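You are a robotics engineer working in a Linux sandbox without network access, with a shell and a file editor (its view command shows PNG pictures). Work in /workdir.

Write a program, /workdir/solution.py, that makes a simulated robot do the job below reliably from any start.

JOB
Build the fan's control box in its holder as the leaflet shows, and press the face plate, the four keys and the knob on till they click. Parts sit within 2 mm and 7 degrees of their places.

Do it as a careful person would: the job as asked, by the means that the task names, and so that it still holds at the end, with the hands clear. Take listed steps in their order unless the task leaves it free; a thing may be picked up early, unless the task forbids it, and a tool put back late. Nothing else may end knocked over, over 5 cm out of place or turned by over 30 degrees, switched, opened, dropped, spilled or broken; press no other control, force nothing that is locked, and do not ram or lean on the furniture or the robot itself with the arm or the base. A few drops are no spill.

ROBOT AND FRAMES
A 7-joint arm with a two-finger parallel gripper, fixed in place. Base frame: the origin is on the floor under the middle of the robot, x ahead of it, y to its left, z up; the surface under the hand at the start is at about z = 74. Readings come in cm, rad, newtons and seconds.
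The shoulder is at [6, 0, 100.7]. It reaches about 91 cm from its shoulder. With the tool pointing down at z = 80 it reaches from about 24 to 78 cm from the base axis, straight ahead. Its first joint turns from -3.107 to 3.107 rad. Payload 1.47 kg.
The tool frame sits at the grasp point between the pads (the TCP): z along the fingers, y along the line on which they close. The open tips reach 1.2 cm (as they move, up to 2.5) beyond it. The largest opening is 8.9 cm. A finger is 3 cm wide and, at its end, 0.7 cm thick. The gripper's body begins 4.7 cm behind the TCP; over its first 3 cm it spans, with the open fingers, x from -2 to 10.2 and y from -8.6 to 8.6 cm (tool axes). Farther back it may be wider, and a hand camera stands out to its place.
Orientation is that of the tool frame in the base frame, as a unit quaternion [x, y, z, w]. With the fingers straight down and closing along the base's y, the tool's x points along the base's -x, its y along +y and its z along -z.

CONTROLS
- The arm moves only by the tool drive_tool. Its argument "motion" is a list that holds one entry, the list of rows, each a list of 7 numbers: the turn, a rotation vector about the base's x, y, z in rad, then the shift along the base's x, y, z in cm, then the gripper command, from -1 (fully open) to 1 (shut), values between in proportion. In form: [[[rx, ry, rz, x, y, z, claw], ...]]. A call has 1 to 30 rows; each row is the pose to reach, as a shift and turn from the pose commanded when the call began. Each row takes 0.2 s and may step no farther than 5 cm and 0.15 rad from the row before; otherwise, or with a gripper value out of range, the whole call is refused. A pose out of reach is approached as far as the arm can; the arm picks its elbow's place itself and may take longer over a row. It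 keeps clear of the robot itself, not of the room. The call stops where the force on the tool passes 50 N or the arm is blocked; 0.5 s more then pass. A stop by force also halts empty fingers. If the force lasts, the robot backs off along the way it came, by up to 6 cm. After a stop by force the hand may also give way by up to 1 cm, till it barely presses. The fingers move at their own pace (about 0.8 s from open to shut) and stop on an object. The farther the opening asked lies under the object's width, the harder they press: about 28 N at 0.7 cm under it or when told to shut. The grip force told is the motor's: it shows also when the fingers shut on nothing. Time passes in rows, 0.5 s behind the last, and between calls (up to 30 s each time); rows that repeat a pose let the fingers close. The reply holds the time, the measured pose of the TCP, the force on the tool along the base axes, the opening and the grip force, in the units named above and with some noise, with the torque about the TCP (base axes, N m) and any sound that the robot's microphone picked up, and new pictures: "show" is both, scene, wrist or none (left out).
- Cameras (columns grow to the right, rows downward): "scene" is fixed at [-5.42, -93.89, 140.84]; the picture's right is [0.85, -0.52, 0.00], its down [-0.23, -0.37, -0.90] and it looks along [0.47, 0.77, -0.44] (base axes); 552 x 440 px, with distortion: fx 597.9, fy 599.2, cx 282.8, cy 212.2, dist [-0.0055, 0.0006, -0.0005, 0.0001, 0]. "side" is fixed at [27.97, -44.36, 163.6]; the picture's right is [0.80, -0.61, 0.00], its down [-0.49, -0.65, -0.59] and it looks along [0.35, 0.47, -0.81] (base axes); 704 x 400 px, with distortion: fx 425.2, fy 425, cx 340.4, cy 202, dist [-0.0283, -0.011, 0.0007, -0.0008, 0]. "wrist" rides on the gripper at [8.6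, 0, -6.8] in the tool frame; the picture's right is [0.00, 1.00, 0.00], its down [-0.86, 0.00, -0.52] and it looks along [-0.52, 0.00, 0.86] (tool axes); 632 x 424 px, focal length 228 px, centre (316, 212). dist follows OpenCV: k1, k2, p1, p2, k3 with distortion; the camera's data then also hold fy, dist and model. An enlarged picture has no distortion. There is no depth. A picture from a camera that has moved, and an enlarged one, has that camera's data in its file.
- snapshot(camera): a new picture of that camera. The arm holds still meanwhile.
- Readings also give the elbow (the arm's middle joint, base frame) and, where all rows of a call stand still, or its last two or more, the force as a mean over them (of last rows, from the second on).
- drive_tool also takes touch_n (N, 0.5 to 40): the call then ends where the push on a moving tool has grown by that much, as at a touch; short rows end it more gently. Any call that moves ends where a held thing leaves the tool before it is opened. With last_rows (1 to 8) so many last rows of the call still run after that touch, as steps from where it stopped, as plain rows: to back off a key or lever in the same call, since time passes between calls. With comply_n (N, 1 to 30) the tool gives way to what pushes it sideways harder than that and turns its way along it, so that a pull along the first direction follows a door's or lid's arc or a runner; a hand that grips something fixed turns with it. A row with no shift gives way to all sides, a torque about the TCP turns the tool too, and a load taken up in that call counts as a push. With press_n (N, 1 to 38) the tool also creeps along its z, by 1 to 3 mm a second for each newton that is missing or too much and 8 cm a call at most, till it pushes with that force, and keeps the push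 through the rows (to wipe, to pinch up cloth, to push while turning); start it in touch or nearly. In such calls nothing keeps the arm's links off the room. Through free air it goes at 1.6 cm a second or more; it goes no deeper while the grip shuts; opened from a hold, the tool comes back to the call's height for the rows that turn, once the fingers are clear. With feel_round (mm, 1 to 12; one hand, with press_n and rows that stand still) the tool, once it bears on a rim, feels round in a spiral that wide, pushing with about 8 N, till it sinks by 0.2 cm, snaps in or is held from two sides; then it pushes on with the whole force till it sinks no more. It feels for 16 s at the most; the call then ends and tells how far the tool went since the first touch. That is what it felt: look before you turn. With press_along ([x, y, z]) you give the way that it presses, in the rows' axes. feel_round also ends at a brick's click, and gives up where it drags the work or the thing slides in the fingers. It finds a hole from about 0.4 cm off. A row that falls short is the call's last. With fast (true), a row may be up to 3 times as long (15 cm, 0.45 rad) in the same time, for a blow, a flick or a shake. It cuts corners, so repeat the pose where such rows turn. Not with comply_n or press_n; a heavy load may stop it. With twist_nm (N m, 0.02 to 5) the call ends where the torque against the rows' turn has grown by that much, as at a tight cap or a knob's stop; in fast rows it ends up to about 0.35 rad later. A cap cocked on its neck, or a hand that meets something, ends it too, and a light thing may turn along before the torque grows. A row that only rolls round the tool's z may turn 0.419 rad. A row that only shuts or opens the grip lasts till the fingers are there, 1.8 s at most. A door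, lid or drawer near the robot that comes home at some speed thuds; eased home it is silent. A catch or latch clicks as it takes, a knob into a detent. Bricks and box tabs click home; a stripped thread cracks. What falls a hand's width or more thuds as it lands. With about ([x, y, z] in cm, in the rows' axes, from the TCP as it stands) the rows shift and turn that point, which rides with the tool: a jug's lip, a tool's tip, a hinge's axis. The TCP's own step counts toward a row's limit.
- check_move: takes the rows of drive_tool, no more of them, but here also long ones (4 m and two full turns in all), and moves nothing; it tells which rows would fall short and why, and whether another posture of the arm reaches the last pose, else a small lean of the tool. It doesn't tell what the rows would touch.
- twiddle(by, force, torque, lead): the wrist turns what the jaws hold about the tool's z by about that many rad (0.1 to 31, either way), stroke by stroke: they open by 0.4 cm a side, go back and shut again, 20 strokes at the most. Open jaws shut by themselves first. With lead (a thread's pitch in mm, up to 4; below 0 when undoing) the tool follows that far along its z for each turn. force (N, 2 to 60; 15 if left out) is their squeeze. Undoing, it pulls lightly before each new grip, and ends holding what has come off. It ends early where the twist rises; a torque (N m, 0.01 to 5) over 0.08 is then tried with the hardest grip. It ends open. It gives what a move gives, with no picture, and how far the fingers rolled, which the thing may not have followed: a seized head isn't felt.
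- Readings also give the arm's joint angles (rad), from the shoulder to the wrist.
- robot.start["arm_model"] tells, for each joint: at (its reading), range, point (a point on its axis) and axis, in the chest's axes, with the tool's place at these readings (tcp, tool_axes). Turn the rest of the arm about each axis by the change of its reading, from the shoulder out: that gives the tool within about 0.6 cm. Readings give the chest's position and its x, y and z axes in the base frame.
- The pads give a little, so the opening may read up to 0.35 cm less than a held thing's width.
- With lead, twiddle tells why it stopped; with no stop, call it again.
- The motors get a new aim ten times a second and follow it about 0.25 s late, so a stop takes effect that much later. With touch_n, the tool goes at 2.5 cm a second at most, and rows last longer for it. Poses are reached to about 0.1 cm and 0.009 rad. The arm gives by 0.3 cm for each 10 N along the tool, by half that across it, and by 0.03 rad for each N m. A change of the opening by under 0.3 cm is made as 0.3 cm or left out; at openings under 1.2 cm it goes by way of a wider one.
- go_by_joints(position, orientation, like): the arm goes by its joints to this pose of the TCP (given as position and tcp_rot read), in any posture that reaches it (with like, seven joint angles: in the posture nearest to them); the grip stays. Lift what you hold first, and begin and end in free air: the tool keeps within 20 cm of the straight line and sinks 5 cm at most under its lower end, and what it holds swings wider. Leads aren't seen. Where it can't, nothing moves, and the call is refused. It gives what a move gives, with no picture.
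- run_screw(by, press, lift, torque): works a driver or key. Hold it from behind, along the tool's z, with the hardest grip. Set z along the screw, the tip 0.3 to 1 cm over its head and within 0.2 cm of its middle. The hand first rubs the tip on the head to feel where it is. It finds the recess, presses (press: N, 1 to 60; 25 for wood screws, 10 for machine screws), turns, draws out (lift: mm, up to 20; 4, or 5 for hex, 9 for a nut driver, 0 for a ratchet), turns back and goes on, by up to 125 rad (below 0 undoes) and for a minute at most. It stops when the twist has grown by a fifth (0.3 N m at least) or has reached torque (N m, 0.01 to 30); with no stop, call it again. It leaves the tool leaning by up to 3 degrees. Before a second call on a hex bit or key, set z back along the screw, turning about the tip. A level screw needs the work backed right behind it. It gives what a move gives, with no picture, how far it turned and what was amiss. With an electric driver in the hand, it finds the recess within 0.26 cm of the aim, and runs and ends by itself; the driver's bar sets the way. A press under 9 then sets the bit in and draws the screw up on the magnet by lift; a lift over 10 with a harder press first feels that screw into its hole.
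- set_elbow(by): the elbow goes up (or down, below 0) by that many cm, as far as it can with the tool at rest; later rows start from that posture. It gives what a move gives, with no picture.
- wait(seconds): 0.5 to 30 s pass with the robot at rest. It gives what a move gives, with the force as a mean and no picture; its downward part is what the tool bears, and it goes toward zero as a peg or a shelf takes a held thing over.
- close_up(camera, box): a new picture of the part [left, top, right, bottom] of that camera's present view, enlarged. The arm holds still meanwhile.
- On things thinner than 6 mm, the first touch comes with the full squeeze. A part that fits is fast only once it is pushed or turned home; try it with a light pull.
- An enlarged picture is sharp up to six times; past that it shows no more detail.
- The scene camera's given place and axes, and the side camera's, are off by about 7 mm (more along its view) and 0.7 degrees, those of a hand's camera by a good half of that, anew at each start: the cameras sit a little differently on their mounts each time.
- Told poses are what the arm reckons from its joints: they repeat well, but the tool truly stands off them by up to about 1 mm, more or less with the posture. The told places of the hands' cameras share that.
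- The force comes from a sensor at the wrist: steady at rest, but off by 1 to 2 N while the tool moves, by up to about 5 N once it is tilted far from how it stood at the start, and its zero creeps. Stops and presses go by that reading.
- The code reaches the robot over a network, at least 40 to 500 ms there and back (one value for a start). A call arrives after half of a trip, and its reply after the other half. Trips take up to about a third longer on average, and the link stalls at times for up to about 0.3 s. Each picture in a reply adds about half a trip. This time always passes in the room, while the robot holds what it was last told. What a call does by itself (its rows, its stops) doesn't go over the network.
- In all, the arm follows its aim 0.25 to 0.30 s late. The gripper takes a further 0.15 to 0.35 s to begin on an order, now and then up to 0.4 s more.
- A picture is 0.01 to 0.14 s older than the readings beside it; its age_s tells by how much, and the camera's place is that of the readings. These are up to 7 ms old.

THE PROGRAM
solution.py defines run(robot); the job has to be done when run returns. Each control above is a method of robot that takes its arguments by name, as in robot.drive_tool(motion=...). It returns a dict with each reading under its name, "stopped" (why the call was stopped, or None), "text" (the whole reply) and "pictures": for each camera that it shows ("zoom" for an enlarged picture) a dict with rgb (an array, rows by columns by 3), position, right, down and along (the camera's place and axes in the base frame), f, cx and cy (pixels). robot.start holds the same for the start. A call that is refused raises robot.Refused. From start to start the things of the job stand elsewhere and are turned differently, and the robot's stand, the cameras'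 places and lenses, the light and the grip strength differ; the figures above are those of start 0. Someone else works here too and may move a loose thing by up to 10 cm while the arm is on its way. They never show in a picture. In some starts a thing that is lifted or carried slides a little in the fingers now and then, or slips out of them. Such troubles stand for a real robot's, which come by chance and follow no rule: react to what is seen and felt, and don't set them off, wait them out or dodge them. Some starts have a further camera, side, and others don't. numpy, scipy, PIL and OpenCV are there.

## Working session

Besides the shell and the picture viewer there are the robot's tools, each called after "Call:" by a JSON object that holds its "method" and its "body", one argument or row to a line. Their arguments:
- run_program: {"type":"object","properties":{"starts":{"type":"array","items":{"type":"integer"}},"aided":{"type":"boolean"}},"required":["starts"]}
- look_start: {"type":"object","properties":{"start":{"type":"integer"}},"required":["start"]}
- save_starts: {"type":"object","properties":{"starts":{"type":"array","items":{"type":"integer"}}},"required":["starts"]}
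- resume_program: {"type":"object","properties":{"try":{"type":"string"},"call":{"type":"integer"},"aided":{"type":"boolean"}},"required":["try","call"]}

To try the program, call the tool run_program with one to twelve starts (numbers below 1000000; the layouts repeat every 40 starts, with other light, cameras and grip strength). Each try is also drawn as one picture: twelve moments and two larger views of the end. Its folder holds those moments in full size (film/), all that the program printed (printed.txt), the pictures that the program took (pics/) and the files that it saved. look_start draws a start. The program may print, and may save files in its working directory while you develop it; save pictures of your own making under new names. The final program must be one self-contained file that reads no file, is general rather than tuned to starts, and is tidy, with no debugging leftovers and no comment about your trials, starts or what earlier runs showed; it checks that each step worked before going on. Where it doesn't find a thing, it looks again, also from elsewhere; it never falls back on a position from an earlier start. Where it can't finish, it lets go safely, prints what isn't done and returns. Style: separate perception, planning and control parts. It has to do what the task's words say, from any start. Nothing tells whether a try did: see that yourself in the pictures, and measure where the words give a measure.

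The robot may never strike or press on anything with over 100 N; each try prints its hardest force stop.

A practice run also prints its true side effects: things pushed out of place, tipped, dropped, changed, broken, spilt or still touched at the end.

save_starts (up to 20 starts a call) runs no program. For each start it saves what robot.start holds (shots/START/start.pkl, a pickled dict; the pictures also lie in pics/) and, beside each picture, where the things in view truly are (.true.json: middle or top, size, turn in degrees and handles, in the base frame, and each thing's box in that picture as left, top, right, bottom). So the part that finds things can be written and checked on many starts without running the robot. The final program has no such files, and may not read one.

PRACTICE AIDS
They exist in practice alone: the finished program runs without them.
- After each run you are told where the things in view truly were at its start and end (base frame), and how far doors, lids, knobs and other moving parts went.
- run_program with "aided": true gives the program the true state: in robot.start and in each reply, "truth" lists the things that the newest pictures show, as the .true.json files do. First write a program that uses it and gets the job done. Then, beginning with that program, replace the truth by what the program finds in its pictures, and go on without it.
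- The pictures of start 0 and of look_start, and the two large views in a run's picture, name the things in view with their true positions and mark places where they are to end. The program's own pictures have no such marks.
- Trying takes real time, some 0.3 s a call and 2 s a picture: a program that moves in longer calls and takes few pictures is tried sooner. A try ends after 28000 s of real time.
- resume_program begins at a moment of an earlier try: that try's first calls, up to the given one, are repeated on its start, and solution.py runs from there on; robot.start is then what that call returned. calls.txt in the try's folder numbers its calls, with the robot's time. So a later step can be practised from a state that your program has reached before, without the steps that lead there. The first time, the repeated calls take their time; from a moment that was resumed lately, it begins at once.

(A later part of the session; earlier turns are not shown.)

```bash
cd /workdir; cat > dev/mont.py <<'E'
import sys
from PIL import Image, ImageDraw
def mont(fs,out,cols=2,scale=1.0):
    ims=[Image.open(f).convert('RGB') for f in fs]
    w,h=int(ims[0].width*scale),int(ims[0].height*scale)
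    M=Image.new('RGB',(w*cols,h*((len(ims)+cols-1)//cols)))
    for i,(im,f) in enumerate(zip(ims,fs)):
        im=im.resize((w,h),Image.LANCZOS); ImageDraw.Draw(im).text((4,4),f.split('/')[-1],fill=(255,0,0)); M.paste(im,((i%cols)*w,(i//cols)*h))
    M.save(out)
if __name__=='__main__':
    import glob
    run,cols,scale=sys.argv[1],int(sys.argv[2]),float(sys.argv[3])
    d=glob.glob(f'/workdir/runs/{run}*/pics')[0]
    fs=[sorted(glob.glob(f'{d}/{int(n):03d}_*.png'))[-1] for n in sys.argv[4:]]
    mont(fs,'/workdir/v/m.png',cols,scale)
E
ls runs/006_start0/pics | grep png | tr '\n' ' '; cut -c1-20 runs/006_start0/printed.txt | awk '{print $1,$2}' | tr '\n' ';'; python3 dev/mont.py 006 2 1 1 2 6 7 9 10
```

```text
000_scene.png 000_side.png 000_wrist.png 003_zoom.png 006_zoom.png 008_zoom.png 011_zoom.png 013_zoom.png 014_zoom.png 015_zoom.png 018_zoom.png 019_zoom.png 020_zoom.png 022_zoom.png 023_zoom.png 024_zoom.png 027_zoom.png 028_zoom.png 029_zoom.png 031_zoom.png 034_zoom.png 036_zoom.png 038_zoom.png 041_zoom.png 043_zoom.png 046_zoom.png 048_zoom.png 051_zoom.png 052_zoom.png 053_zoom.png 055_zoom.png 056_zoom.png 057_zoom.png 060_zoom.png 061_zoom.png 062_zoom.png 064_zoom.png 065_zoom.png 066_zoom.png 070_zoom.png 072_zoom.png 076_zoom.png 078_zoom.png 082_zoom.png 083_zoom.png 084_zoom.png 087_zoom.png 088_zoom.png 089_zoom.png 091_zoom.png 092_zoom.png 093_zoom.png holder 270;holder 180;holder 90;holder 20;case 90;case 180;case 270;case 350;timer 270;timer 180;timer 90;lamp 90;lamp 180;key 90;key 180;key 270;rack 270;rack 180;rack 90;rack 0;latch 90;latch 20;knob 40;knob 90;plate 120;plate 270;plate 340;Traceback (most recent call last):
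  File "/workdir/dev/mont.py", line 14, in <module>
    fs=[sorted(glob.glob(f'{d}/{int(n):03d}_*.png'))[-1] for n in sys.argv[4:]]
        ~~~~~~~~~~~~~~~~~~~~~~~~~~~~~~~~~~~~~~~~~~~~^^^^
IndexError: list index out of range
```

View /workdir/v/m.png

```text
The path /workdir/v/m.png does not exist. Please provide a valid path.
```

```bash
cd /workdir; python3 dev/mont.py 006 2 1 3 6 14 15 23 24
```

```text
(no output)
```

View /workdir/v/m.png

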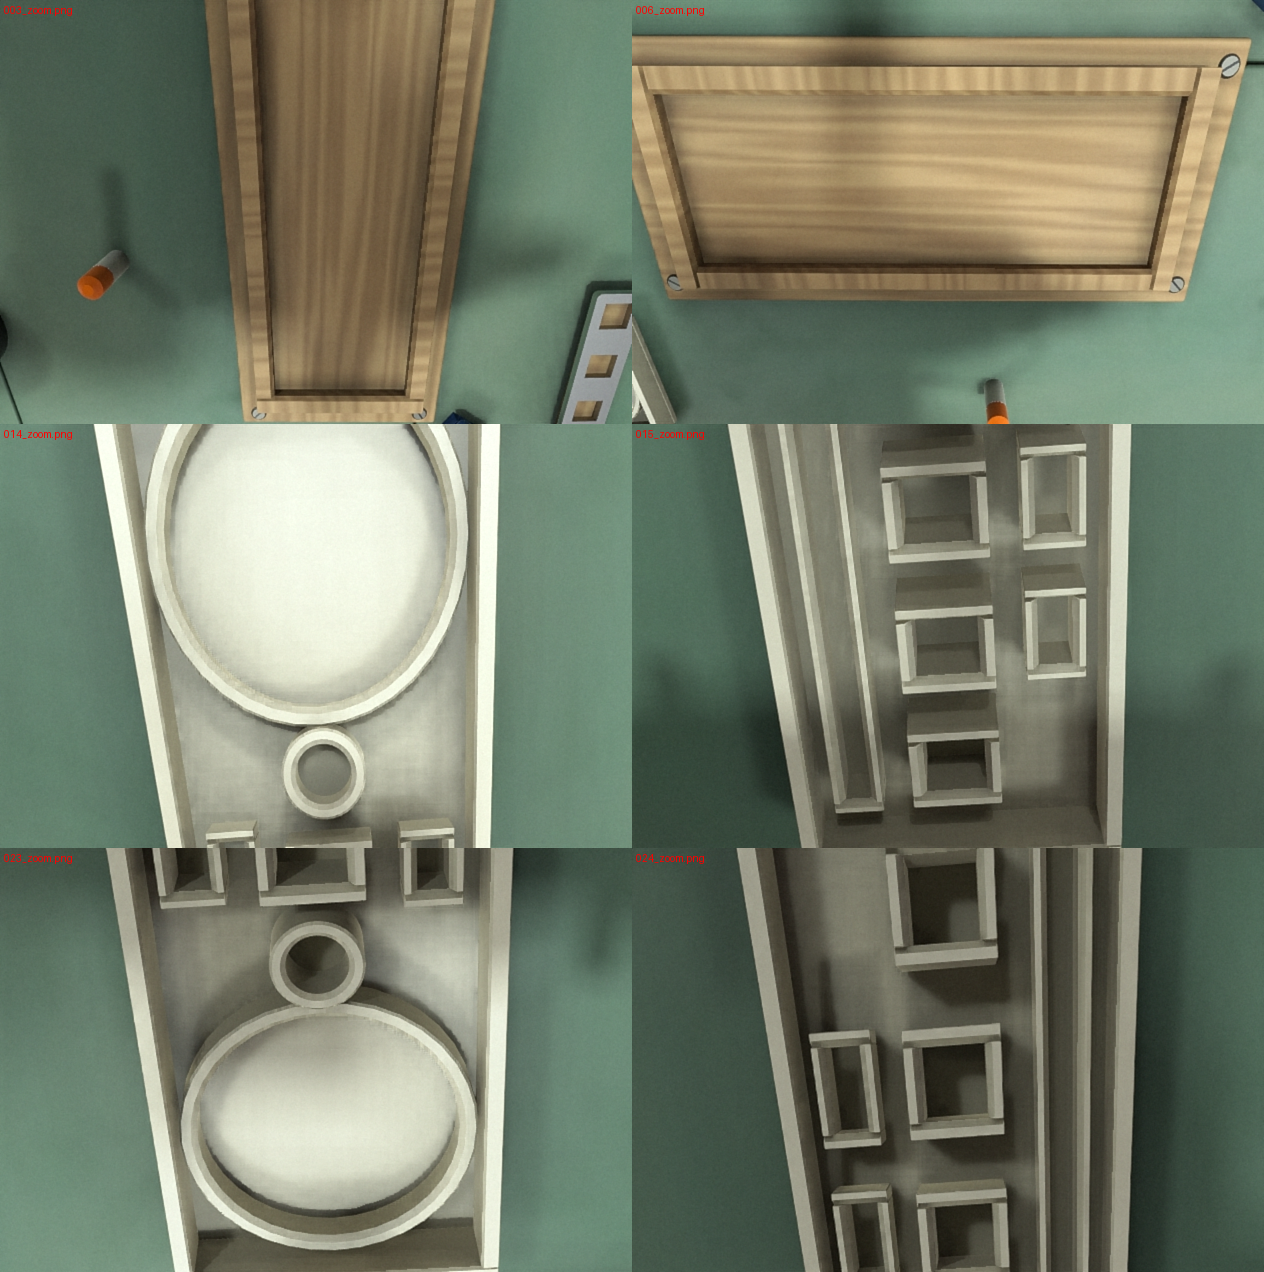

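```bash
cd /workdir; python3 dev/mont.py 006 3 0.75 31 36 38 43 46 52 56 61 70 72 76 78 83 84 91; cp v/m.png v/m2.png
```

```text
(no output)
```

View /workdir/v/m2.png

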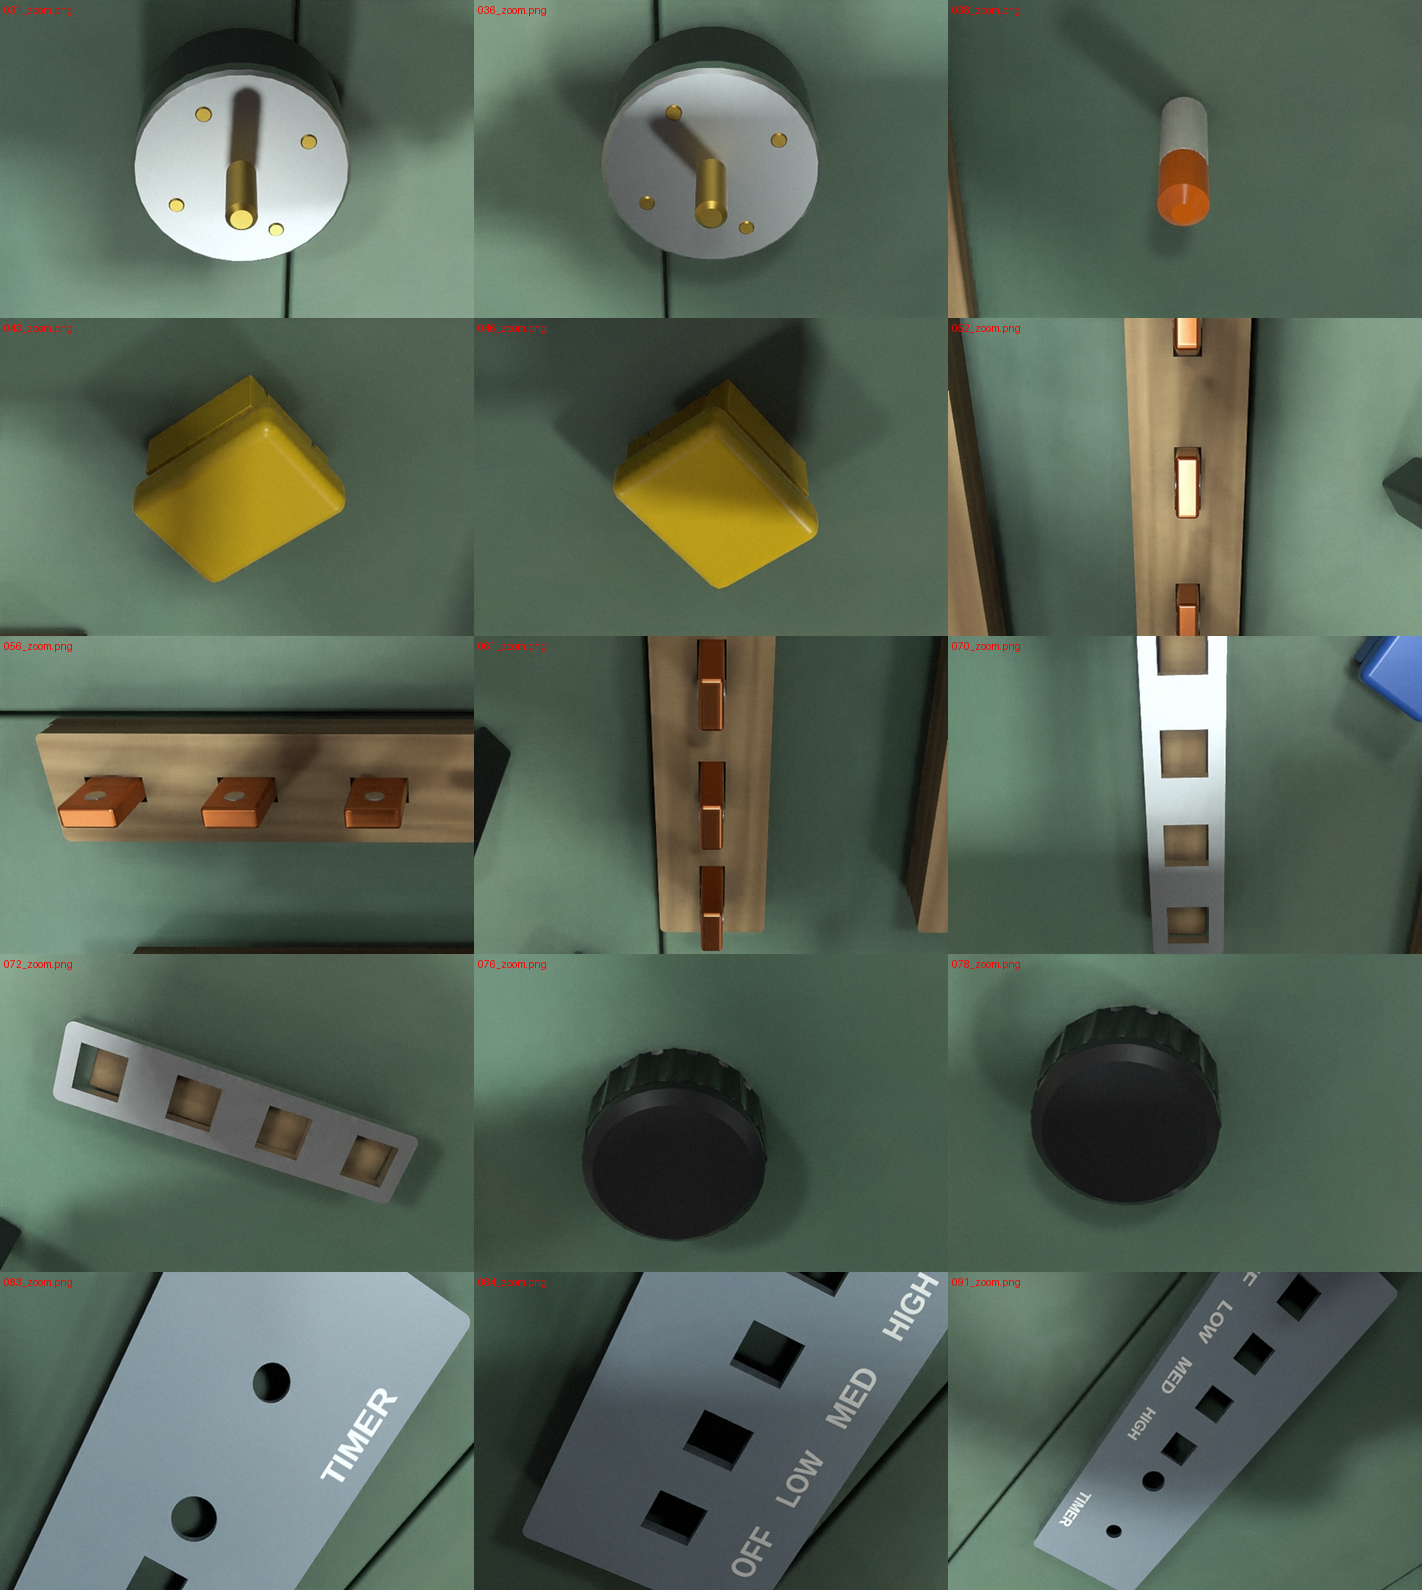

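```bash
cd /workdir
cat > dev/rect.py <<'E'
import json, glob, sys, numpy as np, cv2
def load(run,n):
    f=sorted(glob.glob(f'/workdir/runs/{run}*/pics/{n:03d}_*.png'))[-1]
    c=json.load(open(f[:-4]+'.json')); c['rgb']=cv2.imread(f)[:,:,::-1].copy()
    for k in ('position','right','down','along'): c[k]=np.array(c[k])
    return c
def rect(c,cen,yaw,z,hx,hy,s):
    u,v=np.meshgrid(np.arange(-hx,hx,1/s),np.arange(hy,-hy,-1/s))
    a=np.radians(yaw); P=np.stack([cen[0]+u*np.cos(a)-v*np.sin(a),cen[1]+u*np.sin(a)+v*np.cos(a),u*0+z],-1)-c['position']
    d=P@c['along']; mx=c['cx']+c['f']*(P@c['right'])/d; my=c['cy']+c['f']*(P@c['down'])/d
    im=cv2.remap(c['rgb'],mx.astype('f4'),my.astype('f4'),cv2.INTER_CUBIC)
    for k in range(-int(hx),int(hx)+1):
        x=int((k+hx)*s); cv2.line(im,(x,0),(x,8),(255,0,0)); cv2.putText(im,str(k),(x-5,20),0,.35,(255,0,0))
        for j in range(-int(hy),int(hy)+1): cv2.circle(im,(x,int((hy-j)*s)),1,(255,0,0),-1)
    return im
E
cd dev; python3 - <<'E'
from rect import *
ims=[rect(load('006',6),(60,7),-90,75.4,12,5.2,50),rect(load('006',18),(51.8,29.6),-86,75.6,12,3.5,50),rect(load('006',87),(69.2,36.8),-83,75.7,12,3.5,50)]
cv2.imwrite('../v/m.png',np.vstack(ims)[:,:,::-1])
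E
```

```text
(no output)
```

View /workdir/v/m.png

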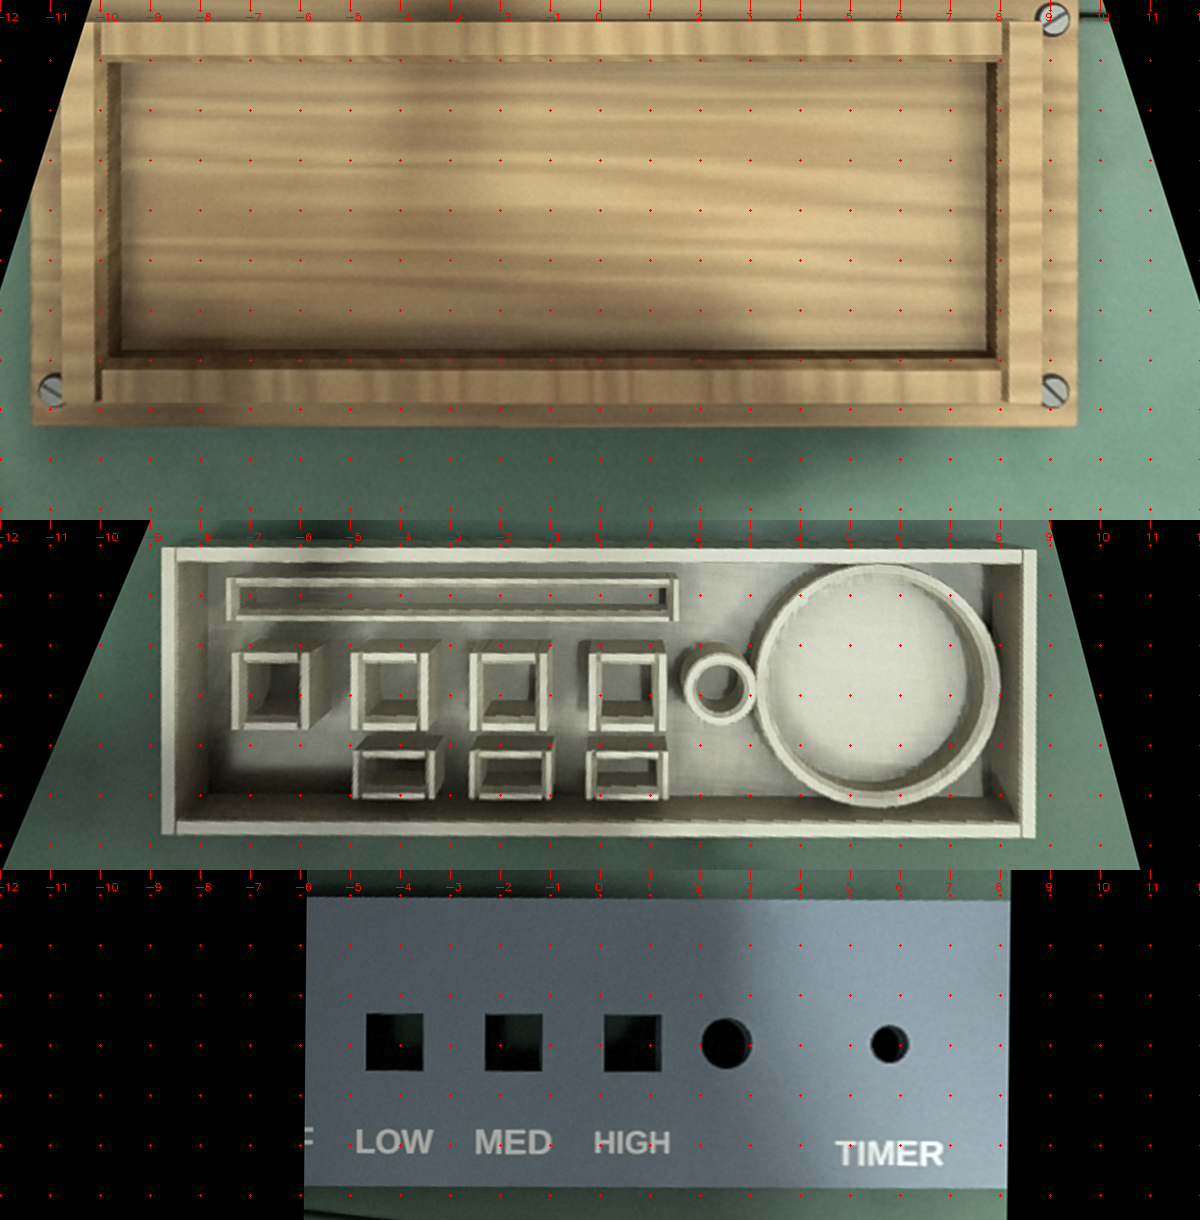

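```bash
mkdir -p /workdir/src; cd /workdir; cat > dev/fitlib.py <<'E'
import json, glob, numpy as np, cv2
from scipy.spatial.transform import Rotation as Rot
from scipy.optimize import least_squares
from rect import load
def pose(x=0,y=0,z=0,yaw=0):
    T=np.eye(4); c,s=np.cos(yaw),np.sin(yaw); T[:2,:2]=[[c,-s],[s,c]]; T[:3,3]=x,y,z; return T
def delta(v):
    T=np.eye(4); T[:3,:3]=Rot.from_rotvec(v[3:6]).as_matrix(); T[:3,3]=v[:3]; return T
def apply(T,P): return P@T[:3,:3].T+T[:3,3]
inv=np.linalg.inv
class Shape:
    def __init__(s): s.edges=[]; s.rounds=[]; s.solids=[]
    def loop(s,P):
        P=np.array(P,float); s.edges+=list(np.stack([P,np.roll(P,-1,0)],1))
    def line(s,a,b): s.edges.append(np.array([a,b],float))
    def rect(s,x,y,z,a,b,trim=0):
        P=np.array([[x-a/2,y-b/2,z],[x+a/2,y-b/2,z],[x+a/2,y+b/2,z],[x-a/2,y+b/2,z]])
        for p,q in zip(P,np.roll(P,-1,0)):
            d=(q-p)/np.linalg.norm(q-p)*trim; s.line(p+d,q-d)
    def circle(s,x,y,z,r,n=32):
        t=np.arange(n)*2*np.pi/n; s.loop(np.stack([x+r*np.cos(t),y+r*np.sin(t),z+0*t],1))
    def posts(s,x,y,z0,z1,a,b):
        for i in (-1,1):
            for j in (-1,1): s.line([x+i*a/2,y+j*b/2,z0],[x+i*a/2,y+j*b/2,z1])
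    def solid(s,x,y,z0,z1,a,b):
        s.solids.append(np.array([[1,0,0,x+a/2],[-1,0,0,a/2-x],[0,1,0,y+b/2],[0,-1,0,b/2-y],[0,0,1,z1],[0,0,-1,-z0]],float))
    def box(s,x,y,z0,z1,a,b,bottom=True,posts=True,trim=0):
        s.rect(x,y,z1,a,b,trim); s.solid(x,y,z0,z1,a,b)
        if bottom: s.rect(x,y,z0,a,b,trim)
        if posts: s.posts(x,y,z0,z1,a,b)
    def walls(s,x,y,z0,z1,a,b,w):
        for i in (-1,1):
            s.solid(x+i*(a-w)/2,y,z0,z1,w,b); s.solid(x,y+i*(b-w)/2,z0,z1,a,w)
    def cyl(s,x,y,z0,z1,r,top=True,bottom=True,solid=True,r1=None):
        r1=r if r1 is None else r1
        if top: s.circle(x,y,z1,r1)
        if bottom: s.circle(x,y,z0,r)
        s.rounds.append((x,y,z0,z1,r,r1))
        if solid:
            t=np.arange(24)*np.pi/12; k=(r-r1)/(z1-z0); q=np.hypot(1,k)
            s.solids.append(np.vstack([np.stack([np.cos(t),np.sin(t),0*t+k,x*np.cos(t)+y*np.sin(t)+r*.992+k*z0],1)/q,[[0,0,1,z1],[0,0,-1,-z0]]]))
    def all_edges(s,eye):
        E=list(s.edges)
        for x,y,z0,z1,r,r1 in s.rounds:
            d=np.hypot(eye[0]-x,eye[1]-y); a=np.arctan2(eye[1]-y,eye[0]-x)
            re=r+(r1-r)*(eye[2]-z0)/(z1-z0); c=re/max(d,1e-6)
            for sg in (-1,1):
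                b=a+sg*np.arccos(np.clip(c,-1,1)); k=1.0 if abs(c)<1 else 0.
                E.append(np.array([[x+r*np.cos(b),y+r*np.sin(b),z0],[x+(r+(r1-r)*k)*np.cos(b),y+(r+(r1-r)*k)*np.sin(b),z0+(z1-z0)*k+1e-6]]))
        return np.array(E)
    def hidden(s,eye,P):
        out=np.zeros(len(P),bool); D=P-eye
        for H in s.solids:
            num=H[:,3]-0.004-H[:,:3]@eye; den=D@H[:,:3].T; den=np.where(np.abs(den)<1e-9,1e-9,den); t=num/den
            lo=np.where(den<0,t,0).max(1); hi=np.where(den>0,t,1).min(1); out|=np.maximum(lo,0)<np.minimum(hi,1)
        return out
class View:
    def __init__(s,c):
        s.c=c; s.rgb=c['rgb']; s.f,s.cx,s.cy=c['f'],c['cx'],c['cy']
        R=Rot.from_matrix(np.stack([c['right'],c['down'],c['along']],1)).as_matrix(); s.T=np.eye(4); s.T[:3,:3]=R; s.T[:3,3]=c['position']
        t=cv2.GaussianBlur(np.sqrt(s.rgb.astype('f4')+4),(0,0),0.9)
        s.gx=cv2.Sobel(t,-1,1,0,scale=1/8); s.gy=cv2.Sobel(t,-1,0,1,scale=1/8)
    def proj(s,Q): return np.stack([s.cx+s.f*Q[...,0]/Q[...,2],s.cy+s.f*Q[...,1]/Q[...,2]],-1)
def samples(v,sh,M,gap=5):
    eye=inv(M)[:3,3]; E=sh.all_edges(eye); Q=apply(M,E); Q[...,2]=np.maximum(Q[...,2],1); U=v.proj(Q); L=np.linalg.norm(U[:,1]-U[:,0],axis=1)
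    n=np.where(L>1.5,np.clip(np.round(L/gap),1,300),0).astype(int); idx=np.repeat(np.arange(len(E)),n)
    t=(np.arange(len(idx))-np.repeat(np.cumsum(n)-n,n)+.5)/n[idx]
    P=E[idx,0]+t[:,None]*(E[idx,1]-E[idx,0]); uv=v.proj(apply(M,P)); d=(U[idx,1]-U[idx,0])/L[idx,None]; nr=np.stack([-d[:,1],d[:,0]],1)
    h,w=v.rgb.shape[:2]; ok=(uv[:,0]>4)&(uv[:,0]<w-5)&(uv[:,1]>4)&(uv[:,1]<h-5)&~sh.hidden(eye,P)
    return idx[ok],t[ok],uv[ok],nr[ok]
def measure(v,uv,nr,R,thr=0.03):
    k=np.arange(-R,R+1); g=(uv[:,None]+k[None,:,None]*nr[:,None]).astype('f4')
    gx=cv2.remap(v.gx,g,None,cv2.INTER_LINEAR); gy=cv2.remap(v.gy,g,None,cv2.INTER_LINEAR)
    a=np.linalg.norm(gx*nr[:,0,None,None]+gy*nr[:,1,None,None],axis=2); b=np.linalg.norm(gx*nr[:,1,None,None]-gy*nr[:,0,None,None],axis=2)
    m=a[:,1:-1]; pk=(m>=a[:,:-2])&(m>a[:,2:])&(m>thr)&(m>1.5*b[:,1:-1])
    sc=pk*np.sqrt(m)*np.exp(-.5*(k[1:-1]/(R*.5))**2); j=sc.argmax(1); i=np.arange(len(uv))
    l,c,r=a[i,j],a[i,j+1],a[i,j+2]; off=k[j+1]+.5*(l-r)/np.minimum(l-2*c+r,-1e-9)
    return off,sc[i,j]>0,c
def fit(jobs,par,free,radii=(14,10,7,5,4,3,3),prior=None,verbose=True):
    """jobs: (view, fn(par)->(shape, object-to-camera))"""
    par=dict(par); p0=dict(par); prior=prior or {}
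    for R in radii:
        C=[]
        for v,fn in jobs:
            sh,M=fn(par); idx,t,uv,nr=samples(v,sh,M)
            if len(idx)==0: continue
            off,ok,st=measure(v,uv,nr,R); C.append((v,fn,idx[ok],t[ok],(uv+off[:,None]*nr)[ok],nr[ok],np.sqrt(np.minimum(st[ok]/.2,1)),len(ok)))
        def res(x):
            p=dict(par); p.update(zip(free,x)); out=[]
            for v,fn,idx,t,uv,nr,w,_ in C:
                sh,M=fn(p); E=sh.all_edges(inv(M)[:3,3]); P=E[idx,0]+t[:,None]*(E[idx,1]-E[idx,0])
                out.append(((v.proj(apply(M,P))-uv)*nr).sum(1))
            return np.concatenate(out)
        x=np.array([par[k] for k in free],float); w0=np.concatenate([c[6] for c in C]); r=res(x)
        J=np.stack([(res(x+1e-5*e)-r)/1e-5 for e in np.eye(len(x))],1); dx=np.zeros(len(x))
        pw=np.array([1/prior.get(k,1.0) for k in free])**2; x0=np.array([p0[k] for k in free])
        for it in range(8):
            w=w0**2/(1+((r+J@dx)/(R*.2))**2)**2; H=J.T@(J*w[:,None])+np.diag(pw)
            dx=-np.linalg.solve(H+np.eye(len(x))*5,J.T@(w*r)+pw*(x-x0))
        par.update(zip(free,x+dx)); e=r+J@dx
    if verbose:
        sd=np.sqrt(np.diag(inv(H)))
        print('inliers %.2f med %.2f'%((np.abs(e)<1).sum()/sum(c[7] for c in C),np.median(np.abs(e))),' '.join(f'{k}={par[k]:.4f}' +(f'(±{s:.2f})' if s>.01 else '') for k,s in zip(free,sd)))
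    return par
def draw(jobs,par,out='../v/m.png',cols=2,scale=1):
    ims=[]
    for v,fn in jobs:
        sh,M=fn(par); idx,t,uv,nr=samples(v,sh,M,4); im=v.rgb.copy()
        for u in uv: cv2.circle(im,(int(round(u[0]*16)),int(round(u[1]*16))),10,(255,0,255),-1,cv2.LINE_AA,4)
        ims.append(cv2.resize(im,None,fx=scale,fy=scale,interpolation=cv2.INTER_AREA))
    while len(ims)%cols: ims.append(ims[0]*0)
    cv2.imwrite(out,np.vstack([np.hstack(ims[i:i+cols]) for i in range(0,len(ims),cols)])[:,:,::-1])
MK=['mx','my','mz','ma','mb','mc']
def job(run,n,shape,pre=''):
    v=View(load(run,n))
    return v,lambda p:(shape(p),inv(v.T@delta(np.array([p[k] for k in MK])+np.array([p.get(f'{k}{n}',0) for k in MK])))@pose(p[pre+'x'],p[pre+'y'],p[pre+'z'],p[pre+'yaw']))
E
cd dev; cat > m1.py <<'E'
from fitlib import *
def rim(p):
    s=Shape(); s.box(0,0,0,p['H'],p['L'],p['W'],bottom=False,posts=False); s.solids=[]; s.rect(0,0,p['H'],p['L']-2*p['w'],p['W']-2*p['w']); return s
def case(p):
    s=rim(p); s.walls(0,0,0,p['H'],p['L'],p['W'],p['w']); s.rect(0,0,0,p['L'],p['W']); s.solid(0,0,0,p['fl'],p['L'],p['W'])
    s.rect(0,0,p['fl'],p['L']-2*p['w'],p['W']-2*p['w'])
    def sock(x,y,h,a,b,ia,ib,c):
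        s.rect(x,y,h,a,b,.15); s.rect(x,y,h,ia+2*c,ib+2*c,.15); s.rect(x,y,h-p['cd'],ia,ib,.1); s.walls(x,y,0,h-p['cd'],a,b,(a-ia)/2); s.walls(x,y,0,h,a,b,(a-ia)/2-c)
    for i in range(4): sock(p['s0']+i*p['pitch'],0,p['sh'],p['so'],p['so'],p['si'],p['si'],p['c'])
    for i in range(1,4): sock(p['s0']+i*p['pitch'],p['cy'],p['ch'],p['coa'],p['cob'],p['cia'],p['cib'],p['c'])
    sock(p['rx'],p['ry'],p['rh'],p['roa'],p['rob'],p['ria'],p['rib'],p['c'])
    s.circle(p['lx'],0,p['lh'],p['lo']); s.circle(p['lx'],0,p['lh'],p['lm']); s.circle(p['lx'],0,p['lh']-p['cd'],p['li'])
    s.circle(p['tx'],0,p['th'],p['to']); s.circle(p['tx'],0,p['th'],p['tm']);s.circle(p['tx'],0,p['th']-p['cd'],p['ti'])
    return s
if __name__=='__main__':
    par=dict(x=51.8,y=29.6,z=74,yaw=np.radians(-86),H=1.6,L=17.6,W=5.8,w=.28,fl=.3,s0=-6.6,pitch=2.4,sh=1.6,so=1.55,si=1.08,c=.1,cd=.12,cy=-1.75,ch=1.3,coa=1.7,cob=1.0,cia=1.28,cib=.55,
      rx=-3,ry=1.75,rh=1.3,roa=9.3,rob=.9,ria=8.88,rib=.45,lx=2.45,lh=1.3,lo=.72,lm=.58,li=.48,tx=5.7,th=1.1,to=2.55,tm=2.38,ti=2.27,**{k:0 for k in MK})
    J=[job('006',n,rim) for n in (13,18,22,27)]
    par=fit(J,par,['x','y','yaw']+MK,radii=(25,18,12,8,5,4),prior=dict(mx=.4,my=.4,mz=.4,ma=.01,mb=.01,mc=.01))
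    par=fit(J,par,['x','y','yaw','w']+MK,radii=(5,4,3),prior=dict(mx=.4,my=.4,mz=.4,ma=.01,mb=.01,mc=.01))
    J=[job('006',n,case) for n in (13,14,15,18,19,20,22,23,24,27,28,29)]
    draw([J[i] for i in (1,2,4,5,7,11)],par)
    import pickle; pickle.dump(par,open('case.pkl','wb'))
E
time python3 m1.py
```

```text
inliers 0.92 med 0.32 x=51.9022 y=29.6420 yaw=-1.5052 mx=0.1197(±0.05) my=-0.0846(±0.02) mz=-0.1492 ma=-0.0053 mb=-0.0062 mc=-0.0004
inliers 0.90 med 0.27 x=51.9016 y=29.6372 yaw=-1.5074 w=0.2889 mx=0.1180(±0.05) my=-0.0918(±0.02) mz=-0.1325 ma=-0.0055 mb=-0.0065 mc=0.0019
real	0m1.753s
user	0m1.479s
sys	0m0.278s
```

View /workdir/v/m.png

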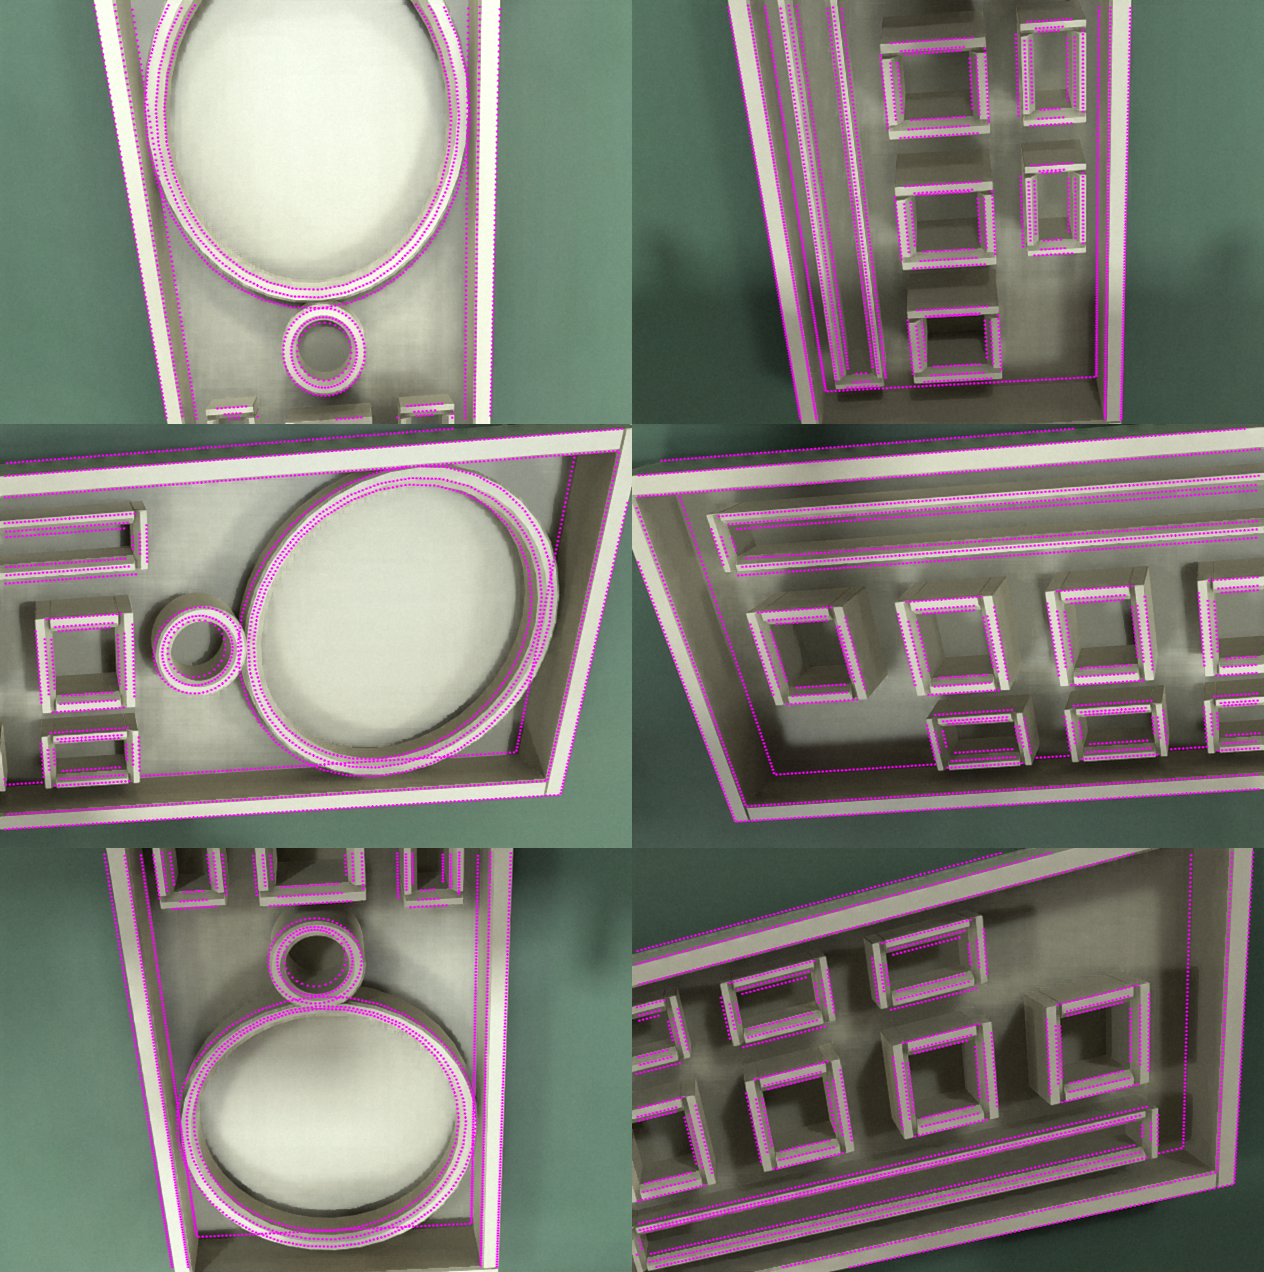

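```bash
cd /workdir/dev; cat > m2.py <<'E'
from m1 import *
import pickle
par=pickle.load(open('case.pkl','rb'))
par.update(c=.14,cd=.2,lx=2.45,lm=.62,fl=.4,w=.3,tm=2.41,to=2.55,ch=1.2,rh=1.2,lh=1.4,th=1.2)
J=[job('006',n,case) for n in (13,14,15,18,19,20,22,23,24,27,28,29)]
free=[k for k in par if k not in ('z','H','L')]
pr={k:.1 for k in free}; pr.update(mx=.4,my=.4,mz=.4,ma=.01,mb=.01,mc=.01)
par=fit(J,par,free,radii=(8,7,5,4,3,3),prior=pr)
pickle.dump(par,open('case2.pkl','wb'))
draw([J[i] for i in (2,4,5,11)],par)
def holder(p):
    s=Shape(); s.box(0,0,0,p['h0'],p['L0'],p['W0'])
    s.rect(0,0,p['h1'],p['L1'],p['W1']); s.rect(0,0,p['h0'],p['L1'],p['W1']); s.rect(0,0,p['h1'],p['L2']+2*p['c'],p['W2']+2*p['c']); s.rect(0,0,p['h1']-p['cd'],p['L2'],p['W2']); s.rect(0,0,p['h0'],p['L2'],p['W2'])
    s.walls(0,0,0,p['h1']-p['cd'],p['L1'],p['W1'],(p['L1']-p['L2'])/2); s.walls(0,0,0,p['h1'],p['L1'],p['W1'],(p['L1']-p['L2'])/2-p['c'])
    for i in (-1,1):
        for j in (-1,1): s.circle(i*p['sx'],j*p['sy'],p['h0']+.06,p['sr'],16)
    return s
q={k:par[k] for k in MK}; q.update(x=60.1,y=8,z=74,yaw=-np.pi/2,h0=.8,L0=21.6,W0=9.4,h1=1.3,L1=19.4,W1=7.6,L2=17.75,W2=5.95,c=.15,cd=.2,sx=10.3,sy=4.0,sr=.35)
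J=[job('006',n,holder) for n in (3,6,8,11)]
q=fit(J,q,['x','y','yaw','L0','W0','L1','W1'],radii=(14,10,8,5),prior={k:.3 for k in q})
q=fit(J,q,[k for k in q if k not in MK+['z']],radii=(8,6,5,4,3),prior={k:.1 for k in q})
draw(J,q,'../v/m2.png')
E
time python3 m2.py; cd ../v; python3 -c "
from PIL import Image
a,b=Image.open('m.png'),Image.open('m2.png'); M=Image.new('RGB',(a.width,a.height+b.height)); M.paste(a,(0,0)); M.paste(b,(0,a.height)); M.save('m.png')"
```

```text
inliers 0.77 med 0.38 x=51.9089 y=29.6339 yaw=-1.5201 W=5.8078 w=0.2764 fl=0.3569 s0=-6.6087 pitch=2.3996 sh=1.5982 so=1.5626 si=1.0679 c=0.1024 cd=0.1427 cy=-1.8026 ch=1.2933 coa=1.6826 cob=0.9822 cia=1.2669 cib=0.5693 rx=-3.0549 ry=1.7481 rh=0.9978 roa=9.4354 rob=0.8921 ria=9.0225 rib=0.4813 lx=2.4984 lh=1.4070 lo=0.7170 lm=0.5760 li=0.4966 tx=5.8006 th=1.0934 to=2.5343 tm=2.5342 ti=2.2721 mx=0.1832(±0.04) my=-0.0392 mz=-0.1514 ma=-0.0023 mb=-0.0143 mc=0.0123
inliers 0.40 med 1.13 x=60.2504 y=7.9999 yaw=-1.5861 L0=21.7233 W0=9.2173 L1=19.8288 W1=7.5233
inliers 0.48 med 0.65 x=60.2757 y=8.0045 yaw=-1.5881 h0=0.8270(±0.02) L0=21.6906(±0.02) W0=9.1647 h1=0.9525 L1=20.1083(±0.01) W1=7.5334 L2=17.9258(±0.02) W2=5.9134(±0.02) c=0.1696(±0.01) cd=0.1236(±0.03) sx=10.3761(±0.02) sy=4.0546(±0.01) sr=0.3031(±0.01)
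real	0m10.184s
user	0m10.933s
sys	0m0.218s
```

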